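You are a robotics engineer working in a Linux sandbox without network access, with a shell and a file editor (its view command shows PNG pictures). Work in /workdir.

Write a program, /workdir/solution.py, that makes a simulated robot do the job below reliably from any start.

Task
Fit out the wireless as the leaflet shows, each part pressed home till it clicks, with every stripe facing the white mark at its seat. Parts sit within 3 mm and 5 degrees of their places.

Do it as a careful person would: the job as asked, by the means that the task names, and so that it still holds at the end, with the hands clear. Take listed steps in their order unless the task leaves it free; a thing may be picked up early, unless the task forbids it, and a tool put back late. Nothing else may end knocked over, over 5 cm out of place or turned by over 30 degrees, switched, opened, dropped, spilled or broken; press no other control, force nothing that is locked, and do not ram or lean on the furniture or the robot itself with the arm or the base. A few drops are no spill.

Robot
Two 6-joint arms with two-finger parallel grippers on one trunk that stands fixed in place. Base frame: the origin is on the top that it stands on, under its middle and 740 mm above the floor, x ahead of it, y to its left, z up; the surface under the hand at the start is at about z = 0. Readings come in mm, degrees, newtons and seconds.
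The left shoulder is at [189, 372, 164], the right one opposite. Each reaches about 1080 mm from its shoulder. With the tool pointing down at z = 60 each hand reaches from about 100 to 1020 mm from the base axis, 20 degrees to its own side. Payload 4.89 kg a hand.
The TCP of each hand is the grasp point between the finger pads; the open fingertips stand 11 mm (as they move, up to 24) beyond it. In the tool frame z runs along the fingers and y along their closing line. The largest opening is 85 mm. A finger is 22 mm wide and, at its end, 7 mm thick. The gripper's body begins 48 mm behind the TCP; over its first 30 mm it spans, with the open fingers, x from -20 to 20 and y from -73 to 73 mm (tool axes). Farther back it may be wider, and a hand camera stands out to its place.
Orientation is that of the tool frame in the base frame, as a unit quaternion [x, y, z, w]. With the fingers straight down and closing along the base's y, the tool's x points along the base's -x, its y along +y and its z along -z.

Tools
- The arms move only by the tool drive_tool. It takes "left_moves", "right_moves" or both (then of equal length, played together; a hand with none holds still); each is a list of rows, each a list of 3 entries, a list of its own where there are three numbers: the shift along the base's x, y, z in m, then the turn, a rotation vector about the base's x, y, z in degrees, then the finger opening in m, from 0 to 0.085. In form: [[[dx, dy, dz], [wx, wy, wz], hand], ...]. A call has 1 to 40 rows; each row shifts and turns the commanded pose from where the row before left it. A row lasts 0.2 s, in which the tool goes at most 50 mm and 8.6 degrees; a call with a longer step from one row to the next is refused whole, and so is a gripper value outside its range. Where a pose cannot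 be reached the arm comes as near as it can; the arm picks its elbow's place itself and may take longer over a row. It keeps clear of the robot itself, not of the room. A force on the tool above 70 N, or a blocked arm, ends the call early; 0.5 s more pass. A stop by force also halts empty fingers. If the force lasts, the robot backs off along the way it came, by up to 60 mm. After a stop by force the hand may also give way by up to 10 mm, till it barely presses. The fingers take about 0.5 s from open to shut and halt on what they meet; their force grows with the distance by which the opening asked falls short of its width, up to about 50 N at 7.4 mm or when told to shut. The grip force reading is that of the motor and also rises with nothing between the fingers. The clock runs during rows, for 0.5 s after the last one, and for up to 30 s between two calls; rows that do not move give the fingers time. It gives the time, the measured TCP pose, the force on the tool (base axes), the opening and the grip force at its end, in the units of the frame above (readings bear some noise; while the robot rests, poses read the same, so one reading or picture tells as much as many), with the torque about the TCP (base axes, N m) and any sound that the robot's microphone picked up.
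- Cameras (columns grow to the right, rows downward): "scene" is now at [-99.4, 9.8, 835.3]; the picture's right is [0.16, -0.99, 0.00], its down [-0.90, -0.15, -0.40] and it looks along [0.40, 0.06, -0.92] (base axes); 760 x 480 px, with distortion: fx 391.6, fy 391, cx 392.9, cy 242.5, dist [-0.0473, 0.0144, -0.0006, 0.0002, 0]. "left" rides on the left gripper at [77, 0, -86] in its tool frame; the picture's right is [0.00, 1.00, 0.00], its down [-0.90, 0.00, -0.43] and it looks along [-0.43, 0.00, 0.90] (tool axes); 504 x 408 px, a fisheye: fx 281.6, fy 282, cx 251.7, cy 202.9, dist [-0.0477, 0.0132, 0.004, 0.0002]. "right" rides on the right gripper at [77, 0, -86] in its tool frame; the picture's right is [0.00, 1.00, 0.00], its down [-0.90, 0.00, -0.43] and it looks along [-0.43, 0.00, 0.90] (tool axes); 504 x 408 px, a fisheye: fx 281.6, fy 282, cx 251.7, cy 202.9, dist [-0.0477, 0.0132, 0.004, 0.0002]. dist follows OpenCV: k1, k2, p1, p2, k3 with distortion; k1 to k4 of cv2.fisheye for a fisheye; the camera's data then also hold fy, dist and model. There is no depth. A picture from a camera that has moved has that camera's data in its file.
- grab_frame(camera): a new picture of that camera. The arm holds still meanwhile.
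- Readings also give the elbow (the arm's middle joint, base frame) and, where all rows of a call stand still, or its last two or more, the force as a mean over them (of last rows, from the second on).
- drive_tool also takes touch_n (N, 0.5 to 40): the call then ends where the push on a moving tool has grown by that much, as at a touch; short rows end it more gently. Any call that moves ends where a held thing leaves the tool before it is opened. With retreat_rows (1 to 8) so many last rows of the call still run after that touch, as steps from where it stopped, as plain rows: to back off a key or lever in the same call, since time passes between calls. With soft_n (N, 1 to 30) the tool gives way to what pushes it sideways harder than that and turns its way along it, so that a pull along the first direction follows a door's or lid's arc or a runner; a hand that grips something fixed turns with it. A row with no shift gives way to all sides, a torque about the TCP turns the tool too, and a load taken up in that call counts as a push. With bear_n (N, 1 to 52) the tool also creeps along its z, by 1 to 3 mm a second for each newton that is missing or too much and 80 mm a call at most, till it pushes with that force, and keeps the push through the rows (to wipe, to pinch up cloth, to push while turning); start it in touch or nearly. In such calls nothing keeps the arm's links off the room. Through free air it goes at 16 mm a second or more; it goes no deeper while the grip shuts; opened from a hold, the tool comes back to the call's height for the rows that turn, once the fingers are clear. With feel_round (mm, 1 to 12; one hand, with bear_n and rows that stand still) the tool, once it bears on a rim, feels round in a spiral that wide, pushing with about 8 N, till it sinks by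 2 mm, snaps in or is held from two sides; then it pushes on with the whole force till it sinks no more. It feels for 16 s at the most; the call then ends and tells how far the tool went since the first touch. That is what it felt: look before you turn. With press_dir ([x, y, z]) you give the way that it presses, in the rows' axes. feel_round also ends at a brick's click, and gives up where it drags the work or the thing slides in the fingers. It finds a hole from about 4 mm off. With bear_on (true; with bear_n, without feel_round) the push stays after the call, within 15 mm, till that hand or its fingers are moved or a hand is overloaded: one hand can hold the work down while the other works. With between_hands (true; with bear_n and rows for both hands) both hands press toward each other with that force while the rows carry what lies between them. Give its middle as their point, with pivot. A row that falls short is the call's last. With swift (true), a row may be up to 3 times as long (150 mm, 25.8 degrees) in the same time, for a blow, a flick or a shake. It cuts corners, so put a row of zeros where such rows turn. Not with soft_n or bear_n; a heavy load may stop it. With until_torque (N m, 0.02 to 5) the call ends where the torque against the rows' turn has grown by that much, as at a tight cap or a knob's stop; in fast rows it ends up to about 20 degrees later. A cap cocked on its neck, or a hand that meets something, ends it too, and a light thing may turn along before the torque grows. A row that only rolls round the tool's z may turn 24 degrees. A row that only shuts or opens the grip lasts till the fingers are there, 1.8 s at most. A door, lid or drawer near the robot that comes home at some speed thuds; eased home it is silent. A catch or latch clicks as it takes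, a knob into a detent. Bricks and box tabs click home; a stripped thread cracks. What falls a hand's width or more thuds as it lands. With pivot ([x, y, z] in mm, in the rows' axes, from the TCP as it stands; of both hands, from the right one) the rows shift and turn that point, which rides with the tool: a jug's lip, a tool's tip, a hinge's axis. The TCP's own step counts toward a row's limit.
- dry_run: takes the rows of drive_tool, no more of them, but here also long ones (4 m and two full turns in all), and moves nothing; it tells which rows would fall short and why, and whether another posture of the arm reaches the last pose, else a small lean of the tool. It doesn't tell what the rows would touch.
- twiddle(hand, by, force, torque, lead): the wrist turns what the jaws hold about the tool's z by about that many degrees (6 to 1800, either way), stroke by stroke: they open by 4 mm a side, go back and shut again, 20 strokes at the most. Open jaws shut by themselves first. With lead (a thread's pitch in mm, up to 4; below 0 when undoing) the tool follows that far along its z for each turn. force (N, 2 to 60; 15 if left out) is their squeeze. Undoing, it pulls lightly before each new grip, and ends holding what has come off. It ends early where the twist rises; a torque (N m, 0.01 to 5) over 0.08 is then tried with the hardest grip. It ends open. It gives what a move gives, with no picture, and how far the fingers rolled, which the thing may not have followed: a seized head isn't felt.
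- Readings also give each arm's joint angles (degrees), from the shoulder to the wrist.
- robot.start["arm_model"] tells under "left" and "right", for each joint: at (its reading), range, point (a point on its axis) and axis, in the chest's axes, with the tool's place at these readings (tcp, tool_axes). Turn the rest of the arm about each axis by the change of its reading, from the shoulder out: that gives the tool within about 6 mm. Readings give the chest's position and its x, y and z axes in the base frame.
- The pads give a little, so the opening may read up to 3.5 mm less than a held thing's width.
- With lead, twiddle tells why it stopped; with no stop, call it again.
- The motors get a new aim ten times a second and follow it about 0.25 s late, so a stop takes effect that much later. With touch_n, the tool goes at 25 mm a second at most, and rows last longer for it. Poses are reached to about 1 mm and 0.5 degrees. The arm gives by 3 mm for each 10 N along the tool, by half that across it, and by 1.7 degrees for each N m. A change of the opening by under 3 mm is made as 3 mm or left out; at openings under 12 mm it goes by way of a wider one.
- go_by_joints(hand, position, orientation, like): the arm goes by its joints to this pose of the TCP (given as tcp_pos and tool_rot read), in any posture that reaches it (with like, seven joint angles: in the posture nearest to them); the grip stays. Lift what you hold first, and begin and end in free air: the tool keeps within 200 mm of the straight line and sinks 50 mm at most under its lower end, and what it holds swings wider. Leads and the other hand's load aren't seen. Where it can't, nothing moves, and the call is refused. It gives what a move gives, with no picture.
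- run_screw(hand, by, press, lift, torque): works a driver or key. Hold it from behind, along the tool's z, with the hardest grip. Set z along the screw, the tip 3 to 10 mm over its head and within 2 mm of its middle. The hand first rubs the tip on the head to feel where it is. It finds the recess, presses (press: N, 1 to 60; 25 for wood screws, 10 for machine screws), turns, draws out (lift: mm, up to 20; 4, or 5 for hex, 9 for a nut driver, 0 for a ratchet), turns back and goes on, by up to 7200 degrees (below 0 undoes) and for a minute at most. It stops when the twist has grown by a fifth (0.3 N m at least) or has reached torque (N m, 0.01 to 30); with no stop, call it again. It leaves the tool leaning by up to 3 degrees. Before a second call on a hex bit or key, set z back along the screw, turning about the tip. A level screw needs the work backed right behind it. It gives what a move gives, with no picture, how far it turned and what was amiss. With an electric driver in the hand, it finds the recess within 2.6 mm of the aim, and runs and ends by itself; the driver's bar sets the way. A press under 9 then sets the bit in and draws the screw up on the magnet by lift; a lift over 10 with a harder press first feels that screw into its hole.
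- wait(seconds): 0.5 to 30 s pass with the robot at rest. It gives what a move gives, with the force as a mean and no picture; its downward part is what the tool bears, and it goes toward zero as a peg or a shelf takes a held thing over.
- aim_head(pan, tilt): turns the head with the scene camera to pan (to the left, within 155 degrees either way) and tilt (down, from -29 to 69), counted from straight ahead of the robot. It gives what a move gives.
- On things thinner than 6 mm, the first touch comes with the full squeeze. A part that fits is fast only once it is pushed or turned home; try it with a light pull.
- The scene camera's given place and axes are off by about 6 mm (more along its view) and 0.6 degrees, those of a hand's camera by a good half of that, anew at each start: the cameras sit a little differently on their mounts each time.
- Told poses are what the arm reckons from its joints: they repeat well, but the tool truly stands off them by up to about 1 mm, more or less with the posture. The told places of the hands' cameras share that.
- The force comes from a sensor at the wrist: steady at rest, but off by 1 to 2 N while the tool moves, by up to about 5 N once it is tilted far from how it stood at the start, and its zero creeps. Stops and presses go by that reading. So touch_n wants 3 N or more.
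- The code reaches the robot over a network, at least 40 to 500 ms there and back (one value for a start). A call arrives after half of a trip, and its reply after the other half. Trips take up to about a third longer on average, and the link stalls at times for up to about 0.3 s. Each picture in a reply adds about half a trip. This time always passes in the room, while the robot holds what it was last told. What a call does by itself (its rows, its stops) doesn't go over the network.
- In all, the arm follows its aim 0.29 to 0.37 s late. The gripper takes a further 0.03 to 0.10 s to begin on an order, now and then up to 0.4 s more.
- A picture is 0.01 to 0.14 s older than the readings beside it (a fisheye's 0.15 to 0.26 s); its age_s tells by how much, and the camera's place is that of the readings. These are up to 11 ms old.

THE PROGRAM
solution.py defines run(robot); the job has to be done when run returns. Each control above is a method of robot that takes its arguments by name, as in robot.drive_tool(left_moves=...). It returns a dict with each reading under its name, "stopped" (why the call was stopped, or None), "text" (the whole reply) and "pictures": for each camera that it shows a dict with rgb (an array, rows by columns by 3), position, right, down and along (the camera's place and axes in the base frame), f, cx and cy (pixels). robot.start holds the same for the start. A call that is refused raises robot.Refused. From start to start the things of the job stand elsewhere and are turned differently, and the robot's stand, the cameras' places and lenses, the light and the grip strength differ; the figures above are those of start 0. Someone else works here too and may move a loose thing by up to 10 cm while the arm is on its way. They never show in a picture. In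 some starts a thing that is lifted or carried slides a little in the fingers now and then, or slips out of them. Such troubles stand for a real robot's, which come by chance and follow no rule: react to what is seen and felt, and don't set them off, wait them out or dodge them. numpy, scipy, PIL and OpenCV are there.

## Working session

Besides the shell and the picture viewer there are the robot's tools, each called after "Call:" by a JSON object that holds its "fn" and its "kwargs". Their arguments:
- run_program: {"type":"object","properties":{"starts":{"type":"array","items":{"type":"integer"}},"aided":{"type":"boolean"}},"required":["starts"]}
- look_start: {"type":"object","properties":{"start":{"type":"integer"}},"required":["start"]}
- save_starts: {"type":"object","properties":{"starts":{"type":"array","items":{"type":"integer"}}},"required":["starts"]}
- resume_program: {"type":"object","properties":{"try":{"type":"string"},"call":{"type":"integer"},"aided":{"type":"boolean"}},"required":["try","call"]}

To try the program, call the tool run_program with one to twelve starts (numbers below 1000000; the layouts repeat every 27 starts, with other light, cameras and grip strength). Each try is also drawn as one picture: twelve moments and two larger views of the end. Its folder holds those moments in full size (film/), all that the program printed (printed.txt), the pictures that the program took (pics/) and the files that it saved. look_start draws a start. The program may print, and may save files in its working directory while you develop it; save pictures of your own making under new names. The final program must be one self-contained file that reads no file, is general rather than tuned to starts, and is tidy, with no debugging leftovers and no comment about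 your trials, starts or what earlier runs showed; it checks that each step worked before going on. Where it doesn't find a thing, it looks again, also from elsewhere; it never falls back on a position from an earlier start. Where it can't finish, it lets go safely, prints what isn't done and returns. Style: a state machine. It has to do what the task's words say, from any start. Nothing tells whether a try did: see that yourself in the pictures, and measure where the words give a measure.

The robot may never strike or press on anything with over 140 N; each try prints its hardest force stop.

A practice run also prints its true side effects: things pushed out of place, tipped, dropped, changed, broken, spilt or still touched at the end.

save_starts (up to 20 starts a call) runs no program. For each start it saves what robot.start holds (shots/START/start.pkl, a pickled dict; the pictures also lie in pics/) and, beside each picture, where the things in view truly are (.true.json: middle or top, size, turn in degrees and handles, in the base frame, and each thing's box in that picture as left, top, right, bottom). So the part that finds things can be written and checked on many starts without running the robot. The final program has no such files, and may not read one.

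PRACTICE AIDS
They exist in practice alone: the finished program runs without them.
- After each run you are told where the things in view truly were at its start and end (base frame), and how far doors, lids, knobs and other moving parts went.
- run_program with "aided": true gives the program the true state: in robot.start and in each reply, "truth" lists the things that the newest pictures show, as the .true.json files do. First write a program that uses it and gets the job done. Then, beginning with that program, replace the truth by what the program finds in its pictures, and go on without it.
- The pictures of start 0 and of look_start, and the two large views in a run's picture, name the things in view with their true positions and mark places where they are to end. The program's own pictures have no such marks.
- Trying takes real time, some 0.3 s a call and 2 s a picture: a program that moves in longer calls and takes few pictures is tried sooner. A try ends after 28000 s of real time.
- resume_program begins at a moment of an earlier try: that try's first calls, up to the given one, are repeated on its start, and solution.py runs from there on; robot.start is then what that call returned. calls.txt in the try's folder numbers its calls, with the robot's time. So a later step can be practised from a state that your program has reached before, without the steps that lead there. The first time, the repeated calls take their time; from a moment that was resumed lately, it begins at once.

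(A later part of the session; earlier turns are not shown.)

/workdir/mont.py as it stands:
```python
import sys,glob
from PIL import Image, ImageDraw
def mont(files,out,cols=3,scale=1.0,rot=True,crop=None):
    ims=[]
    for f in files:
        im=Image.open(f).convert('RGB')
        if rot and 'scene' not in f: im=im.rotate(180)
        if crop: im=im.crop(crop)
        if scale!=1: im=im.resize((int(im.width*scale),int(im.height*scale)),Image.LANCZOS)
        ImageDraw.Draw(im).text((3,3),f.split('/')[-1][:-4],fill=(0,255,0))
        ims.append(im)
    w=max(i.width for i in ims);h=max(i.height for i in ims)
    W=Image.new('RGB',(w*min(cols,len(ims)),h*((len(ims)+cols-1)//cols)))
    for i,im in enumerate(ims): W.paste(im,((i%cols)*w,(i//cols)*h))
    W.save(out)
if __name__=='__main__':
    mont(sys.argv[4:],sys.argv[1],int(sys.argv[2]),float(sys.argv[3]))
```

View /workdir/v/a.png

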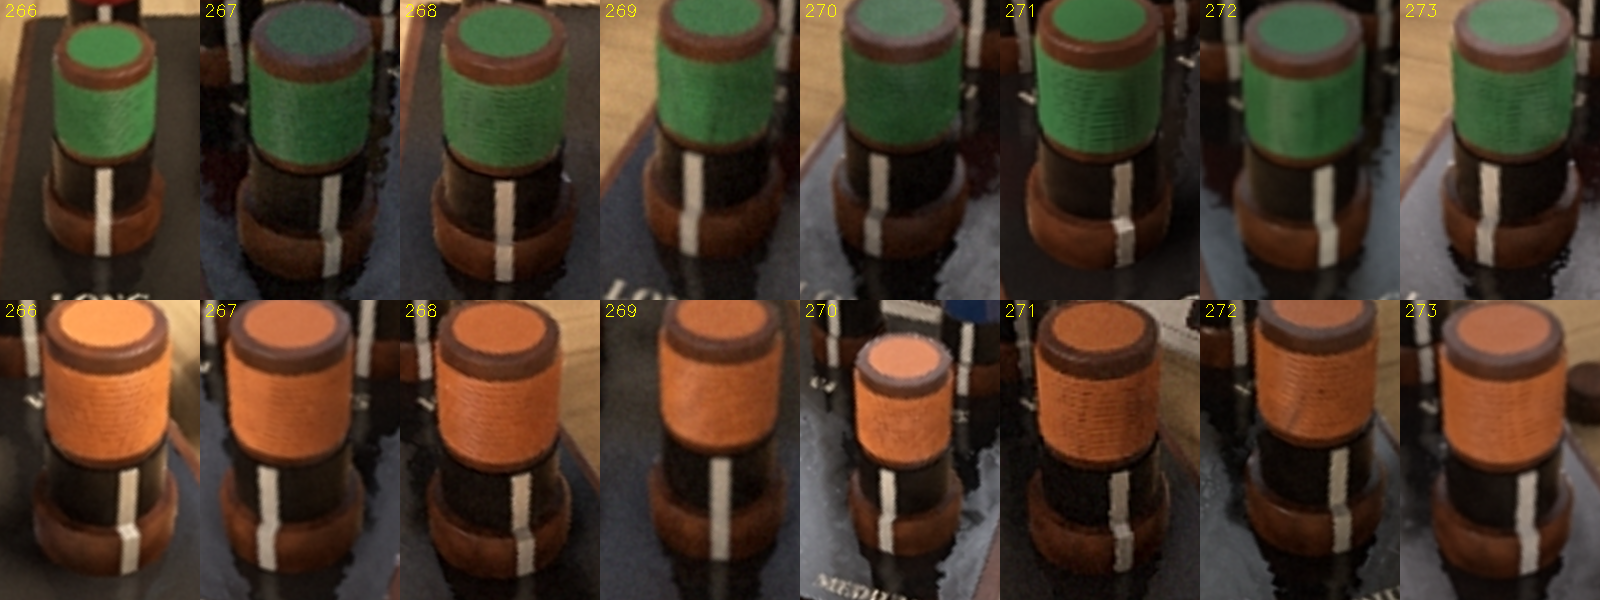

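Call:
{"fn": "run_program", "kwargs": {"starts": [274,275,276]}}

```text
start 274: the program ran to its end; ended at 1245 s after 625 calls; force stops 0; side effects: none; picture: runs/054_start274/film.png
truly, at the start (base frame, mm): wireless case middle [308.0, 97.0, 33.0], turned 9.0 degrees; red valve middle [271.0, 273.0, 15.0], turned 46.0 degrees; gold valve middle [491.0, 320.0, 15.0], turned 134.0 degrees; grey valve middle [193.0, 604.0, 18.0], turned 141.0 degrees; clear valve middle [335.0, -294.0, 19.0], turned -97.0 degrees; blue valve middle [96.0, -171.0, 17.0], turned -158.0 degrees; green coil middle [334.0, 447.0, 15.0], turned -29.0 degrees; screening can middle [413.0, 334.0, 22.0], turned 143.0 degrees; orange coil middle [428.0, -350.0, 15.0], turned -14.0 degrees; screening can middle [407.0, -73.0, 22.0], turned 4.0 degrees; fluted knob middle [462.0, 420.0, 9.0], turned 31.0 degrees; fluted knob middle [417.0, -133.0, 9.0], turned -143.0 degrees; tuning dial middle [429.0, -214.0, 11.0], turned 68.0 degrees; wireless leaflet middle [626.0, 116.0, 133.0], turned -91.0 degrees; long valve rack middle [232.0, 472.0, 11.0], turned -98.0 degrees; coffer lid middle [645.0, -325.0, 59.0], turned to -0.0 degrees (shut 0.0, open 100.0)
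truly, at the end (base frame, mm): wireless case middle [308.0, 97.0, 33.0], turned 9.0 degrees; red valve middle [181.0, 130.0, 97.0], turned 10.0 degrees; gold valve middle [241.0, 139.0, 101.0], turned 10.0 degrees; grey valve middle [300.0, 148.0, 104.0], turned 9.0 degrees; clear valve middle [359.0, 158.0, 107.0], turned 9.0 degrees; blue valve middle [418.0, 167.0, 102.0], turned 9.0 degrees; screening can middle [433.0, 76.0, 88.0], turned 59.0 degrees; screening can middle [196.0, 39.0, 88.0], turned 47.0 degrees; fluted knob middle [374.0, 62.0, 63.0], turned 24.0 degrees; fluted knob middle [256.0, 43.0, 63.0], turned -132.0 degrees; tuning dial middle [314.0, 57.0, 65.0], turned 10.0 degrees; wireless leaflet middle [626.0, 116.0, 133.0], turned -91.0 degrees; coffer lid middle [645.0, -325.0, 59.0], turned to -0.0 degrees (shut 0.0, open 100.0); spares coffer middle [646.0, -325.0, 28.0], turned -84.0 degrees
truly, parts that move: coffer lid turns from 0 (shut) to 100 (open) degrees: -0 at the start, -0 to -0 on the way, -0 at the end
grasp: the fingers missed the can

start 275: the program ran to its end; ended at 1689 s after 743 calls; force stops 0; side effects: none; picture: runs/054_start275/film.png
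truly, at the start (base frame, mm): wireless case middle [253.0, 50.0, 33.0], turned 15.0 degrees; red valve middle [335.0, 261.0, 15.0], turned 72.0 degrees; gold valve middle [281.0, 183.0, 15.0], turned -77.0 degrees; grey valve middle [329.0, 468.0, 18.0], turned -47.0 degrees; clear valve middle [441.0, -178.0, 19.0], turned 9.0 degrees; blue valve middle [367.0, -142.0, 17.0], turned -4.0 degrees; green coil middle [431.0, 354.0, 16.0], turned 21.0 degrees; screening can middle [142.0, 531.0, 22.0], turned 52.0 degrees; orange coil middle [198.0, -411.0, 15.0], turned 96.0 degrees; screening can middle [301.0, -194.0, 22.0], turned 89.0 degrees; fluted knob middle [93.0, 255.0, 9.0], turned -173.0 degrees; fluted knob middle [456.0, -381.0, 9.0], turned -22.0 degrees; tuning dial middle [363.0, -307.0, 11.0], turned -105.0 degrees; coffer lid middle [595.0, -425.0, 59.0], turned to -0.0 degrees (shut 0.0, open 100.0); spares coffer middle [596.0, -425.0, 28.0], turned -84.0 degrees; wireless leaflet middle [582.0, 9.0, 133.0], turned -90.0 degrees
truly, at the end (base frame, mm): wireless case middle [253.0, 50.0, 33.0], turned 15.0 degrees; red valve middle [123.0, 68.0, 97.0], turned 15.0 degrees; gold valve middle [181.0, 84.0, 101.0], turned 16.0 degrees; grey valve middle [239.0, 100.0, 104.0], turned 15.0 degrees; clear valve middle [297.0, 116.0, 107.0], turned 15.0 degrees; blue valve middle [354.0, 132.0, 102.0], turned 16.0 degrees; screening can middle [142.0, 531.0, 22.0], turned 52.0 degrees; orange coil middle [123.0, -505.0, 16.0], turned -64.0 degrees; screening can middle [148.0, -20.0, 88.0], turned 16.0 degrees; fluted knob middle [207.0, -9.0, 63.0], turned -168.0 degrees; fluted knob middle [322.0, 23.0, 63.0], turned 33.0 degrees; tuning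 dial middle [263.0, 12.0, 65.0], turned 15.0 degrees; wireless leaflet middle [582.0, 9.0, 133.0], turned -90.0 degrees
truly, parts that move: coffer lid turns from 0 (shut) to 100 (open) degrees: -0 at the start, -0 to -0 on the way, -0 at the end
grasp: a part slipped out of the right hand
pass_to_top: the hands can't meet
approach: the orange coil is not where it was
approach: no grip on the orange coil
approach: no grip on the orange coil
approach: no grip on the orange coil
approach: no grip on the orange coil
approach: no grip on the orange coil
approach: no grip on the orange coil
approach: no grip on the orange coil
approach: no grip on the orange coil
approach: no grip on the orange coil
approach: no grip on the orange coil
Not done: orange coil at MEDIUM
Not done: can at MEDIUM

start 276: the program ran to its end; ended at 1218 s after 593 calls; force stops 0; side effects: none; picture: runs/054_start276/film.png
truly, at the start (base frame, mm): wireless case middle [344.0, -186.0, 33.0], turned -91.0 degrees; red valve middle [170.0, 336.0, 15.0], turned 67.0 degrees; gold valve middle [390.0, 234.0, 15.0], turned -77.0 degrees; grey valve middle [162.0, 262.0, 18.0], turned 161.0 degrees; clear valve middle [500.0, -406.0, 19.0], turned 169.0 degrees; blue valve middle [323.0, -486.0, 17.0], turned 179.0 degrees; green coil middle [336.0, 92.0, 15.0], turned 37.0 degrees; screening can middle [141.0, 167.0, 22.0], turned 76.0 degrees; orange coil middle [619.0, -480.0, 15.0], turned 82.0 degrees; screening can middle [340.0, -410.0, 22.0], turned 58.0 degrees; fluted knob middle [143.0, 22.0, 9.0], turned -122.0 degrees; fluted knob middle [174.0, -341.0, 9.0], turned 120.0 degrees; tuning dial middle [409.0, -519.0, 11.0], turned 33.0 degrees; coffer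 lid middle [646.0, -625.0, 59.0], turned to -0.0 degrees (shut 0.0, open 100.0); spares coffer middle [646.0, -625.0, 28.0], turned -84.0 degrees; wireless leaflet middle [629.0, -85.0, 133.0], turned -90.0 degrees
truly, at the end (base frame, mm): wireless case middle [343.0, -186.0, 33.0], turned -91.0 degrees; red valve middle [397.0, -67.0, 97.0], turned -91.0 degrees; gold valve middle [396.0, -127.0, 101.0], turned -91.0 degrees; grey valve middle [395.0, -187.0, 104.0], turned -91.0 degrees; clear valve middle [395.0, -247.0, 107.0], turned -91.0 degrees; blue valve middle [394.0, -307.0, 102.0], turned -92.0 degrees; screening can middle [305.0, -65.0, 88.0], turned -21.0 degrees; screening can middle [302.0, -305.0, 88.0], turned 9.0 degrees; fluted knob middle [299.0, -125.0, 63.0], turned -136.0 degrees; fluted knob middle [298.0, -245.0, 63.0], turned 176.0 degrees; tuning dial middle [303.0, -185.0, 65.0], turned -90.0 degrees; short valve rack middle [266.0, -465.0, 11.0], turned -90.0 degrees
truly, parts that move: coffer lid turns from 0 (shut) to 100 (open) degrees: -0 at the start, -0 to -0 on the way, -0 at the end
```

```bash
cd /workdir && cmp solution.py final_051.py && python3 -m pyflakes solution.py 2>&1 | head; grep -n "^import\|^from" solution.py; echo ---; grep -n -i "open(\|truth\|pickle\|imwrite\|\.save\|np\.load\|debug\|trial\|todo\|sleep" solution.py; echo ---; grep -n "print(" solution.py; echo ---; grep -n -i "#.*\(start\|tried\|earlier\|run \)" solution.py; echo ---; sed -n 1,30p solution.py; awk 'length>120' solution.py | wc -l; tail -75 solution.py
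```

```text
python3.13: No module named pyflakes
9:import contextlib
10:import copy
11:import heapq
12:import itertools
13:from dataclasses import dataclass, replace
14:from functools import cached_property, lru_cache, partial
16:import cv2
17:import numpy as np
18:from scipy.optimize import least_squares
19:from scipy.sparse.csgraph import dijkstra
20:from scipy.spatial.transform import Rotation
---
921:            trials = places[:, None] + scale * steps
922:            scores = self.scores(pattern, trials.reshape(-1, 3)).reshape(len(places), -1)
923:            places = trials[np.arange(len(places)), scores.argmax(1)]
---
2346:                print(f"{state.__name__}: {trouble}")
2787:            print(f"Not done: the {name} has not clicked at {self.step.place}")
2789:            print(f"Not done: the {name}'s stripe is {abs(turned):.0f} degrees off its mark")
2866:            print(f"finish: {trouble}")
2869:                print(f"Not done: {step.kind.name} at {step.place}")
---
482:        self.shunned = []  # postures that were tried in vain
---
"""Fit out the wireless: five valves, two coils, two cans, the dial and two knobs.

The program is a state machine (class Job). It surveys the bench with the hand cameras and
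then takes the parts in the leaflet's order. One hand picks a lying part up and passes it
to the other, which holds it by its top. The free hand's camera measures how the part and
its stripe sit in that grip. The part is lowered into its seat by feel and pressed till it
is heard to click. All lengths are in mm, all angles in degrees.
"""
import contextlib
import copy
import heapq
import itertools
from dataclasses import dataclass, replace
from functools import cached_property, lru_cache, partial

import cv2
import numpy as np
from scipy.optimize import least_squares
from scipy.sparse.csgraph import dijkstra
from scipy.spatial.transform import Rotation

HANDS = ("left", "right")
X, Y, Z = np.eye(3)


# ---------------------------------------------------------------- poses

def unit(v):
    v = np.asarray(v, float)
    return v / (np.linalg.norm(v, axis=-1, keepdims=True) + 1e-12)
0
            pose = self.bench.case @ part.seat
            leans = (50, 40, 25) if kind.lies else (10, 20, 30)
            sights = np.concatenate([leaning(lean, bearing(-pose[:3, 1]) + np.array(sides)) for lean in leans])
            try:
                view = self.lookout.view_of(transform(pose, Z * min(35, kind.length)), [190, 230], sights,
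                                            np.repeat([0, 300, 900], len(sides)))
            except NoWay:
                continue
            self.check_case(view)
            pose = self.bench.case @ part.seat
            fitted, share = fit_outline(kind, [(view, WORLD)], pose, (1, 1, 3, 1, 1))
            if share > 0.3:
                return stripe_off(kind, view, fitted)
        return None

    # -- when something goes wrong, and at the end

    def raise_hands(self):
        """Draws each hand that stands low back along its fingers, or straight up from the case."""
        for arm in self.body.arms:
            if solid_gap(arm.balls()[:, ALL_LINKS:], self.bench.solids())[0] < TRANSIT_GAP:
                near_case = case_solids(self.bench.case)[0].distance(arm.pose[:3, 3] * [1, 1, 0]) < 0
                self.body.glide(arm, shift(Z * self.hover if near_case else -arm.pose[:3, 2] * APPROACH) @ arm.pose)

    def recover(self):
        body, hold = self.body, self.hold
        body.run_rows(body.left, [], rest=2)
        if hold and not len(hold.arm.load):
            self.note_fall(hold.kind.middle(hold.place))
        for arm in body.arms:
            if self.stuck in (self.measure, self.find_in_hand):  # the next look is to have another background
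                arm.shunned.append(arm.q)
            if arm.opening == 0 and not (self.hold and self.hold.arm is arm):
                let_go(body, arm, 12 if arm.width > 10 else 40)
        if self.step is None:
            return self.survey if self.troubles <= MOST_TROUBLES else self.finish
        self.raise_hands()
        if self.hold is None and self.troubles > MOST_TROUBLES:
            return self.next_step
        if self.part.seat is not None:
            return self.inspect if body.clicked() else self.tamp
        if self.hold is None:
            return self.approach
        if isinstance(self.trouble, Shifted) and self.troubles <= MOST_TROUBLES:
            self.only_moving |= self.troubles % 3 == 0
            return self.find_in_hand if hold.kind.lies else self.lay_down
        if self.troubles > MOST_TROUBLES + 2 or isinstance(self.trouble, NoWay) and self.stuck == self.lay_down:
            return self.set_down
        fell_short = any(arm.caution for arm in body.arms)
        no_pass = isinstance(self.trouble, NoWay) and self.stuck == self.pass_to_top and not fell_short
        if self.troubles > MOST_TROUBLES or self.troubles % 3 == 0 or no_pass:
            return self.lay_down
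        if not hold.kind.lies:
            self.look_at_hold()
        return self.carry_on()

    def finish(self):
        """Sets down what is still held, takes the hands clear and tells what is not done."""
        try:
            if self.hold:
                self.set_down()
            self.raise_hands()
            for arm in self.body.arms:
                with contextlib.suppress(NoWay):
                    self.body.travel(arm, shift(Z * max(SURVEY_HEIGHT - arm.pose[2, 3], 0)) @ arm.pose)
        except (Trouble, self.body.robot.Refused) as trouble:
            print(f"finish: {trouble}")
        for step in STEPS:
            if step not in self.done:
                print(f"Not done: {step.kind.name} at {step.place}")
        return None


def run(robot):
    Job(robot).run()
```

```bash
cd /workdir; P=runs/054_start275/pics; ls $P | grep png | awk -F_ '$1>=420' | tr '\n' ' '
```

```text
420_left.png 424_left.png 425_right.png 434_left.png 436_left.png 439_left.png 441_left.png 443_right.png 446_right.png 465_right.png 468_right.png 470_right.png 473_right.png 475_left.png 476_right.png 478_left.png 481_right.png 483_left.png 485_right.png 487_left.png 489_right.png 491_left.png 493_left.png 495_right.png 498_left.png 500_left.png 503_right.png 505_right.png 509_right.png 511_right.png 513_right.png 515_right.png 518_right.png 520_left.png 521_right.png 523_left.png 525_right.png 527_left.png 529_left.png 531_right.png 533_left.png 535_left.png 537_right.png 540_right.png 542_right.png 545_right.png 547_right.png 550_right.png 552_right.png 554_right.png 556_right.png 558_right.png 560_left.png 561_right.png 564_right.png 566_right.png 568_left.png 570_right.png 572_right.png 574_left.png 576_left.png 578_right.png 580_left.png 582_right.png 584_right.png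 588_right.png 590_right.png 592_right.png 594_right.png 596_right.png 598_left.png 599_right.png 601_left.png 603_right.png 605_left.png 607_right.png 609_left.png 613_right.png 615_right.png 617_left.png 619_right.png 621_left.png 623_right.png 625_right.png 628_right.png 630_right.png 632_right.png 635_right.png 637_right.png 639_left.png 640_right.png 642_left.png 644_right.png 646_left.png 648_right.png 650_left.png 652_right.png 654_left.png 656_right.png 658_right.png 660_right.png 663_right.png 665_right.png 668_left.png 670_right.png 674_left.png 680_left.png 685_left.png 686_right.png 695_left.png 698_left.png 700_left.png 703_right.png 706_right.png 716_right.png 719_right.png 725_right.png 727_right.png 730_right.png 738_right.png 747_right.png 751_right.png 754_right.png 762_right.png 764_right.png 767_right.png 777_right.png 780_right.png 786_right.png 788_right.png 791_right.png 802_right.png 
```

View /workdir/runs/054_start275/film.png

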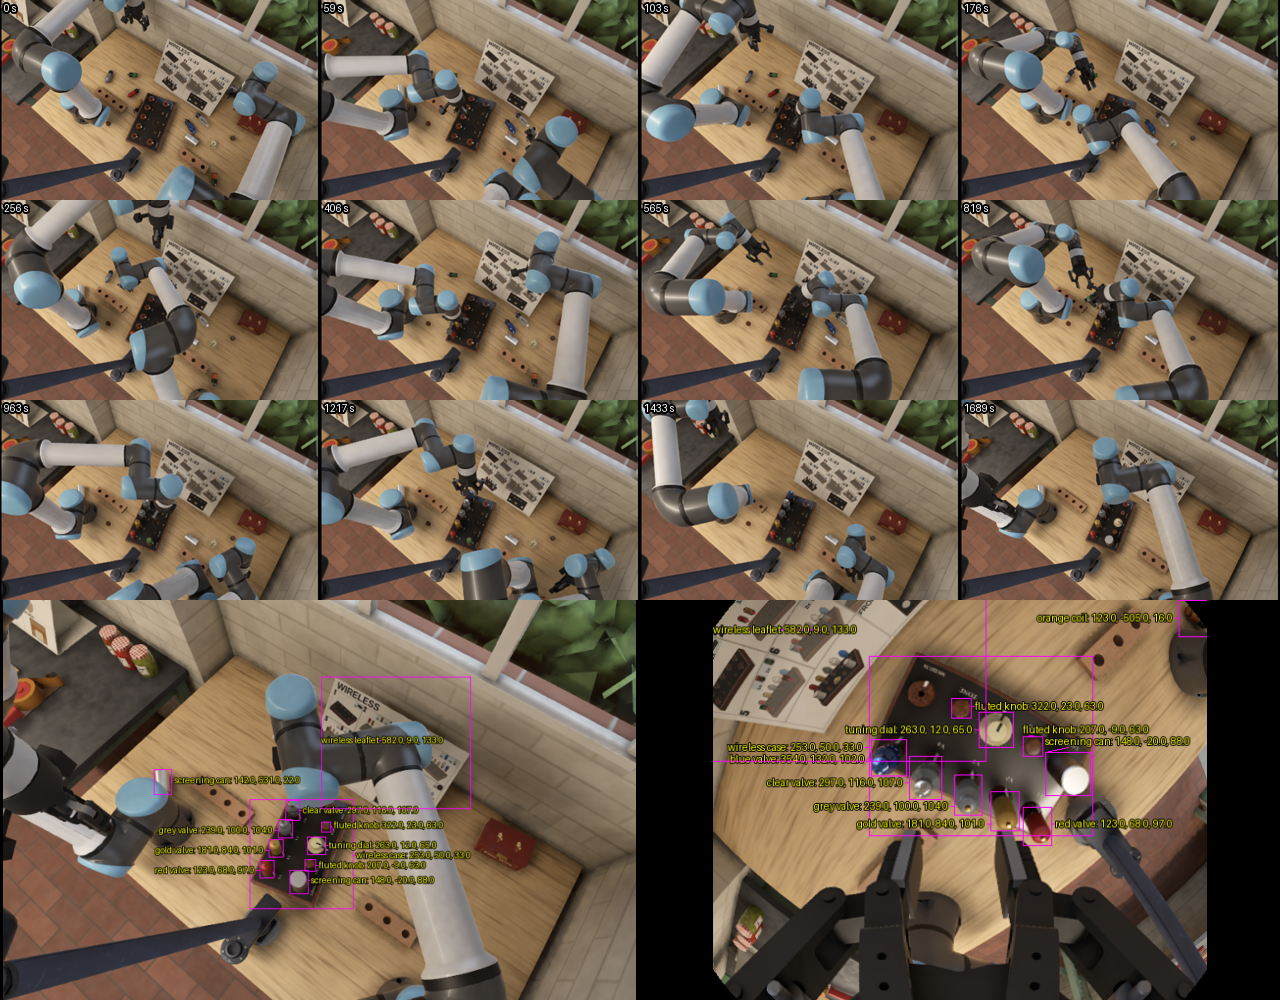

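```bash
cd /workdir && sed -n 1,260p src/m_job.py
```

```text
# ---------------------------------------------------------------- the job

@dataclass
class Step:
    """A part and its seat, as the leaflet shows them."""
    kind: Kind
    place: str
    foot: tuple  # where the part's foot ends, in the case's frame
    entry: float  # how far above that it first meets its seat
    fetches: Part = None  # if the step is only to bring this part nearer

    @property
    def seat(self):
        return shift(self.foot)


def plug_step(kind, place, socket):
    return Step(kind, place, (*SOCKETS[socket], SOCKET_TOP - BASE_LOW), BASE_LOW)


STEPS = [plug_step(RED, "V1", 0), plug_step(GOLD, "V2", 1), plug_step(GREY, "V3", 2),
         plug_step(BLUE, "V5", 4), plug_step(CLEAR, "V4", 3),
         plug_step(GREEN, "LONG", 5), plug_step(ORANGE, "MEDIUM", 6),
         Step(CAN, "LONG", (*SOCKETS[5], PLATE), 67), Step(CAN, "MEDIUM", (*SOCKETS[6], PLATE), 67),
         Step(DIAL, "its shaft", (*SHAFTS[0], 54), 12),
         Step(KNOB, "VOLUME", (*SHAFTS[1], 54), 12), Step(KNOB, "TONE", (*SHAFTS[2], 54), 12)]
MOST_TROUBLES = 10  # for one step
IN_SEAT = 4.5  # a part that comes this near to its seat has surely gone in
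MAYBE_IN_SEAT = 9.5  # one that is stopped up to here may have, if it has slid down in the fingers
DETENT = 1.5  # how far above its seat a part stands before the click
KEY_PLAY = 15.7  # how far a plug turns to each side in its socket before the click
KEY_DOUBT = 1.5  # how far off the feel of one end of that play may be


class Job:
    """The state machine: each state is a method that returns the next one."""

    def __init__(self, robot):
        self.bench = Bench()
        self.body = Body(robot, self.bench)
        self.lookout = Lookout(self.body, self.bench)
        self.bench.parts = [Part(step.kind) for step in STEPS]
        self.to_do, self.done, self.fetched = list(STEPS), [], []
        self.step = self.part = self.hold = self.arm = self.grip = None
        self.last_seen = self.seat_tool = self.free_force = self.trouble = self.stuck = None
        self.only_moving = self.surely_in = self.has_swung = False
        self.troubles = self.searches = self.moves = self.misses = 0
        self.empty_places, self.fallen = [], set()  # places where a part was not; kinds that may rest in any way

    def run(self):
        state = self.start
        while state:
            try:
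                state = state()
            except (Trouble, self.body.robot.Refused) as trouble:
                print(f"{state.__name__}: {trouble}")
                self.troubles += 1
                if isinstance(trouble, Lost):
                    self.lose_part()
                self.trouble, self.stuck = trouble, state
                state = self.finish if self.troubles > MOST_TROUBLES + 5 else self.recover

    # -- getting to know the bench

    def start(self):
        for arm in self.body.arms:
            self.bench.make_room_for(arm.balls()[0])
            self.body.glide(arm, shift(Z * (SURVEY_HEIGHT - arm.pose[2, 3])) @ arm.pose)
        return self.survey

    def survey(self):
        bench = self.bench
        views = self.lookout.tour()
        score, (x, y, yaw) = Map(views, PLATE, WHOLE_BENCH, 5).best(CASE_PATTERN, 15, np.arange(0, 360, 8))
        if score < 0.5:
            raise Trouble("the case was not found")
        bench.case = upright([x, y, 0], yaw)
        bench.find_fixtures(views, FIXTURES[:1])
        bench.unexplored = bench.unexplored[LEAFLET in bench.fixtures:]
        views += self.lookout.calibrate()
        bench.find_fixtures(views, FIXTURES)
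        bench.find_parts(views, WITHIN_REACH, bench.parts)
        bench.unexplored = bench.unexplored[:-1]
        return self.plan_ahead

    def plan_ahead(self):
        """Seated valves may bar an arm's swing; a part that would then be hard to reach is fetched first."""
        bench, arms = self.bench, self.body.arms
        for arm in arms:
            arm.find_stop([solid for step in STEPS for solid in step.kind.solids(bench.case @ step.seat)])
        for step, part in zip(STEPS, bench.parts):
            if part.pose is not None and part not in self.fetched and max(arm.stop for arm in arms) > JOINT_LOW[0]:
                above = frame(part.middle, -Z) @ spins([0, 90])
                if not any(arm.at_ease(arm.reach(above), 8).any() for arm in arms):
                    self.to_do.insert(0, replace(step, fetches=part))
                    self.fetched.append(part)
        return self.next_step

    def next_step(self):
        if not self.to_do:
            return self.finish
        self.step = step = self.to_do.pop(0)
        self.troubles = self.searches = self.moves = self.misses = 0
        self.empty_places, self.has_swung = [], False
        self.body.forget_shunned()
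        self.body.left.caution = self.body.right.caution = 0.0
        if step.kind is CAN and not step.fetches and step.place not in [coil.place for coil in self.done]:
            return self.next_step
        seat = transform(self.bench.case, step.foot)
        self.part = step.fetches or min((part for part in self.bench.loose_parts() if part.kind is step.kind),
                                        key=lambda part: part.distance(seat) + 2000 * (part.pose is None))
        self.last_seen = seat if self.part.pose is None else self.part.middle
        return self.approach

    def lose_part(self):
        if self.part.pose is not None:
            self.last_seen = self.part.middle
            self.empty_places.append(cylinder(shift(self.last_seen), -30, 30, 25))
        self.part.pose = None

    def note_fall(self, point):
        """The part may have come to rest in any way, somewhere round this point."""
        self.part.pose = self.part.seat = self.hold = None
        self.last_seen, self.searches = point, 0
        self.fallen.add(self.part.kind)

    def search(self):
        """Looks for the part round where it was last seen, and after that all over the bench."""
        bench, lookout, self.searches = self.bench, self.lookout, self.searches + 1
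        if self.searches % 2:
            target, area = np.append(self.last_seen[:2], PLATE), area_round(self.last_seen, 230)
            views = [lookout.view_of(target, [290])]
            self.check_case(views[0])
            bench.find_parts_near(views[0], self.last_seen, 230, self.empty_places)
            views += lookout.views_round(target, 290) if self.part.kind in self.fallen else []
        else:
            self.raise_hands()
            views, area = lookout.tour(), WITHIN_REACH
            lookout.find_case_again()
            bench.find_fixtures(views, FIXTURES)
            bench.find_parts(views, area, bench.loose_parts(), self.empty_places)
            if self.part.pose is None:
                self.fallen.add(self.part.kind)
        if self.part.kind in self.fallen:
            lookout.find_fallen(self.part, views, area, self.empty_places)
        if not self.searches % 2:
            self.empty_places = []
            if self.part.pose is None:
                raise Trouble(f"the {self.part.kind.name} was not found")
        return self.approach

    def check_case(self, view):
        """Makes sure of the case's place. Returns whether it is where it was."""
        stayed = self.lookout.case_stayed(view, self.hold.kind.solids(self.hold.place) if self.hold else ())
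        if not stayed:
            self.lookout.find_case_again()
        return stayed

    # -- picking up

    @property
    def hover(self):
        """How far above its seat a part clears all that stands on the case."""
        tops = [part.seat[2, 3] + part.kind.length for part in self.bench.parts if part.seat is not None]
        return max(tops + [SOCKET_TOP + 20]) + 32 - self.step.foot[2]

    def seatings(self, arm, held, width, any_yaw, gap=2.0):
        """Tool poses that seat a part which is held so, and the cost of each."""
        tools = self.bench.case @ self.step.seat @ spins(range(0, 360, 10) if any_yaw else [0]) @ inverse(held)
        return tools, seat_costs(arm, self.bench, tools, width, self.hover, gap)

    def can_seat(self, arm, grip, any_yaw, gap=2.0):
        """Whether the arm can seat a part that it holds so, even if that turns out to be turned a little."""
        helds = inverse(grip.tool) @ spins([0] if any_yaw else [0, -6, 6])
        return all(np.isfinite(self.seatings(arm, held, grip.width, any_yaw, gap)[1]).any() for held in helds)

    def plan_pick(self):
        """An arm and a grip that lead on to the seat, or else ones that bring the part into the open."""
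        part, kind, arms = self.part, self.part.kind, self.body.arms
        best = partial(plan_pick, bench=self.bench, part=part, favoured=self.grip)
        if self.step.fetches or part.mouth_unknown or part.toppled:
            plan = None
        elif kind.lies:
            givers = [arm for arm in arms if self.can_seat(arm.other, top_grip(kind, 0), True)]
            plan = givers and best(givers, grips=pick_grips(kind, True, self.has_swung))
        else:
            seats, grips = partial(self.can_seat, any_yaw=not kind.striped), pick_grips(kind, True)
            plan = best(arms, grips=grips, useful=partial(seats, gap=6.0)) or best(arms, grips=grips, useful=seats)
        self.only_moving = not plan
        if plan:
            return plan
        usual = turning_grips(part) if part.toppled else pick_grips(kind, False)
        for freeing, gap in ((False, 2.0), (False, -1.5), (True, 2.0), (True, -1.5), (False, -5.0), (True, -5.0)):
            plan = best(arms, grips=freeing_grips(kind) if freeing else usual, least_gap=gap)
            if plan:
                return plan
        self.body.forget_shunned()
        raise Lost(f"no grip on the {kind.name}")

    def go_over_part(self):
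        """Brings a hand over the part, for the best grip to which there is a way."""
        for _ in range(4):
            self.arm, self.grip = self.plan_pick()
            goal = self.part.pose @ self.grip.tool
            self.body.set_opening(self.arm, self.grip.opening)
            with contextlib.suppress(NoWay):
                return self.body.travel(self.arm, goal @ shift(-Z * APPROACH), rest=3, then=goal)
        raise NoWay(f"no free way to the {self.part.kind.name}")

    def approach(self):
        """Has a close look at the part from where its grip begins; in case of doubt, also from above."""
        bench, part = self.bench, self.part
        if part.pose is None:
            return self.search
        if part.mouth_unknown and not (self.step.fetches or part.astray):
            self.lookout.find_mouth(part)
        self.go_over_part()
        view = self.body.look(self.arm)
        if part not in bench.find_parts_near(view, part.middle) or not part.shows_in(view, SURELY):
            if part not in bench.find_parts_near(self.lookout.view_of(part.middle, [280]), part.middle):
                raise Lost(f"the {part.kind.name} is not where it was")
            self.go_over_part()
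        return self.grasp

    def grasp(self):
        body, part, kind = self.body, self.part, self.part.kind
        was_only_moving = self.only_moving
        arm, grip = self.plan_pick()
        goal = part.pose @ grip.tool
        above = goal @ shift(-Z * APPROACH)
        move, rotvec = np.linalg.norm(difference(arm.pose, above), axis=1)
        if arm is not self.arm or move > 45 or rotvec > 35 or self.only_moving > was_only_moving:
            self.moves += 1
            if self.moves > 3:
                self.moves = 0
                raise Trouble(f"the {kind.name} is seen at another place each time")
            return self.approach
        body.set_opening(arm, grip.opening)
        body.glide(arm, above)
        body.glide(arm, goal @ shift(-Z * 45), rest=1)
        if body.feel(arm, goal, 6) and np.linalg.norm(arm.pose[:3, 3] - goal[:3, 3]) > 3:
            self.miss(arm, goal, f"a finger met something beside the {kind.name}")
        self.hold = take(body, arm, kind, grip, not kind.lies)
        if self.hold is None:
            self.miss(arm, goal, f"the fingers missed the {kind.name}")
        if part.astray and body.feel(arm, goal @ shift(-Z * 20), 7):
            self.hold = None
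            let_go(body, arm, 12)
            raise Lost(f"what was taken for the {kind.name} does not come up")
        self.last_seen, part.pose = part.middle, None
        body.glide(arm, above, rest=3)
        if self.look_at_hold() < PLAINLY and kind.lies:
            body.glide(arm, shift(Z * 50) @ above)
            return self.find_in_hand
        return self.carry_on()

    def miss(self, arm, goal, why):
        """A grip has failed: it is not tried again, and each third time the part is looked for elsewhere."""
```

```bash
cd /workdir && P=runs/054_start275/pics; python3 mont.py v/a.png 4 0.8 $(for n in 441_left 443_right 446_right 465_right 468_right 470_right 473_right 476_right 503_right 505_right 509_right 511_right 513_right 515_right 518_right 540_right; do echo $P/$n.png; done); cat dev/rl.py; cat dev/resurvey2.py; cat dev/snap.py
```

```text
"""run-log tools: exec(open('dev/rl.py').read())"""
exec(open('/workdir/dev/ds.py').read())
np.set_printoptions(suppress=True,linewidth=200,precision=2)
KN={k.name:k for k in (RED,GOLD,GREY,BLUE,CLEAR,GREEN,ORANGE,CAN,DIAL,KNOB)}
def rlog(name):
    d=glob.glob(f'/workdir/runs/{name}*')[0] if not name.startswith('/') else name
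    L=pickle.load(open(d+'/log.pkl','rb')); pics=sorted(p for p in glob.glob(d+'/pics/*.png') if not p.split('/')[-1].startswith('000'))
    return L,pics
def rview(L,pics,i):
    e=L[i]; p=dict(e['picture'],rgb=np.array(Image.open(pics[i]).convert('RGB')))
    cam=Camera(p,e['tools'][e['hand']]); cam.correction=[x for x in L if x['hand']==e['hand']][-1]['correction']
    return View(cam,p,e['balls'].astype(float))
def tname(k): return {'can':'screening can','dial':'tuning dial','knob':'fluted knob'}.get(k.name,k.name)
def truth_of(e,kind,near):
    ts=[t for t in e['truth'] or [] if t['name']==tname(kind)]
    return min(ts,key=lambda t:np.linalg.norm(np.array(t['centre'])-near)) if ts else None
def draw(view,kind,pose,z=2,col=(0,255,0),im=None,half=110):
    im=cv2.resize(view.rgb,None,fx=z,fy=z,interpolation=cv2.INTER_CUBIC) if im is None else im
    pts,_=kind.edges(transform(inverse(pose),view.eye))
    for p in view.project(transform(pose,pts)): cv2.circle(im,tuple(int(v) for v in np.round((p+.5)*z-.5)),1 if z>2 else 0,col,-1)
    return im
def crop(im,view,point,half,z):
    c=(view.project(np.array(point,float))*z).astype(int); h=half*z
    im=np.pad(im,((h,h),(h,h),(0,0))); c=np.clip(c,0,np.array(im.shape[1::-1])-2*h); return im[c[1]:c[1]+2*h,c[0]:c[0]+2*h]
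"""views of a run without log: exec; survey_views(run_dir)"""
exec(open('/workdir/dev/rl.py').read())
import json
MOUNT=frame([77,0,-86],[-0.43,0,0.90],[0,1,0])
def plain_views(d,lo=0,hi=10**6,cams=None):
    cams=cams or {}; last={}; out=[]
    for j in sorted(glob.glob(d+'/pics/*t.json')):
        n,hand=j.split('/')[-1][:-5].split('_'); n=int(n)
        p=json.load(open(j)); tool=picture_pose(p)@inverse(MOUNT); last[hand]=tool
        if n==0 or not lo<=n<=hi: continue
        p['rgb']=np.array(Image.open(j[:-4]+'png').convert('RGB'))
        if hand not in cams: cams[hand]=Camera(p,tool)
        balls=[]
        for h,t in last.items():
            q=joint_angles(h,t)
            if not np.isnan(q[0,0]): balls.append(link_balls(h,q)[0])
            balls.append(place_balls(t,hand_balls(85.0))[0])
        v=View(cams[hand],p,np.concatenate(balls)); v.n=n; v.hand=hand; v.tool=tool; out.append(v)
    return out
def survey_of(d):
    vs=plain_views(d,0,70)
    k=next(i for i,v in enumerate(vs) if abs(v.tool[2,3]-370)>6)
    tour,calv=vs[:k],vs[k:k+6]
    b=Bench(); score,(x,y,yaw)=Map(tour,PLATE,WHOLE_BENCH,5).best(CASE_PATTERN,15,np.arange(0,360,8)); b.case=upright([x,y,0],yaw)
    b.case=fit_case(calv,b.case,[socket_landmark(*s) for s in SOCKETS],[],26,calibrate=True)
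    return b,tour+calv
"""snapshot tools: bench_of(snap)"""
__name__='x'
exec(open('/workdir/dev/rl.py').read())
def snaps_of(name): return pickle.load(open(glob.glob(f'/workdir/runs/{name}*')[0]+'/snaps.pkl','rb'))
def bench_of(s):
    b=Bench(); b.unexplored=[]; b.case=s['case']; b.right,b.left,b.back=s['room']; b.edges=s.get('edges',(b.right,b.left))
    b.fixtures={t:p for t,p in zip((LEAFLET,COFFER,*RACKS),s['fixtures']) if p is not None}
    b.parts=[Part(KN[n],p,seat,m) for n,p,seat,m in s['parts']]
    return b
```

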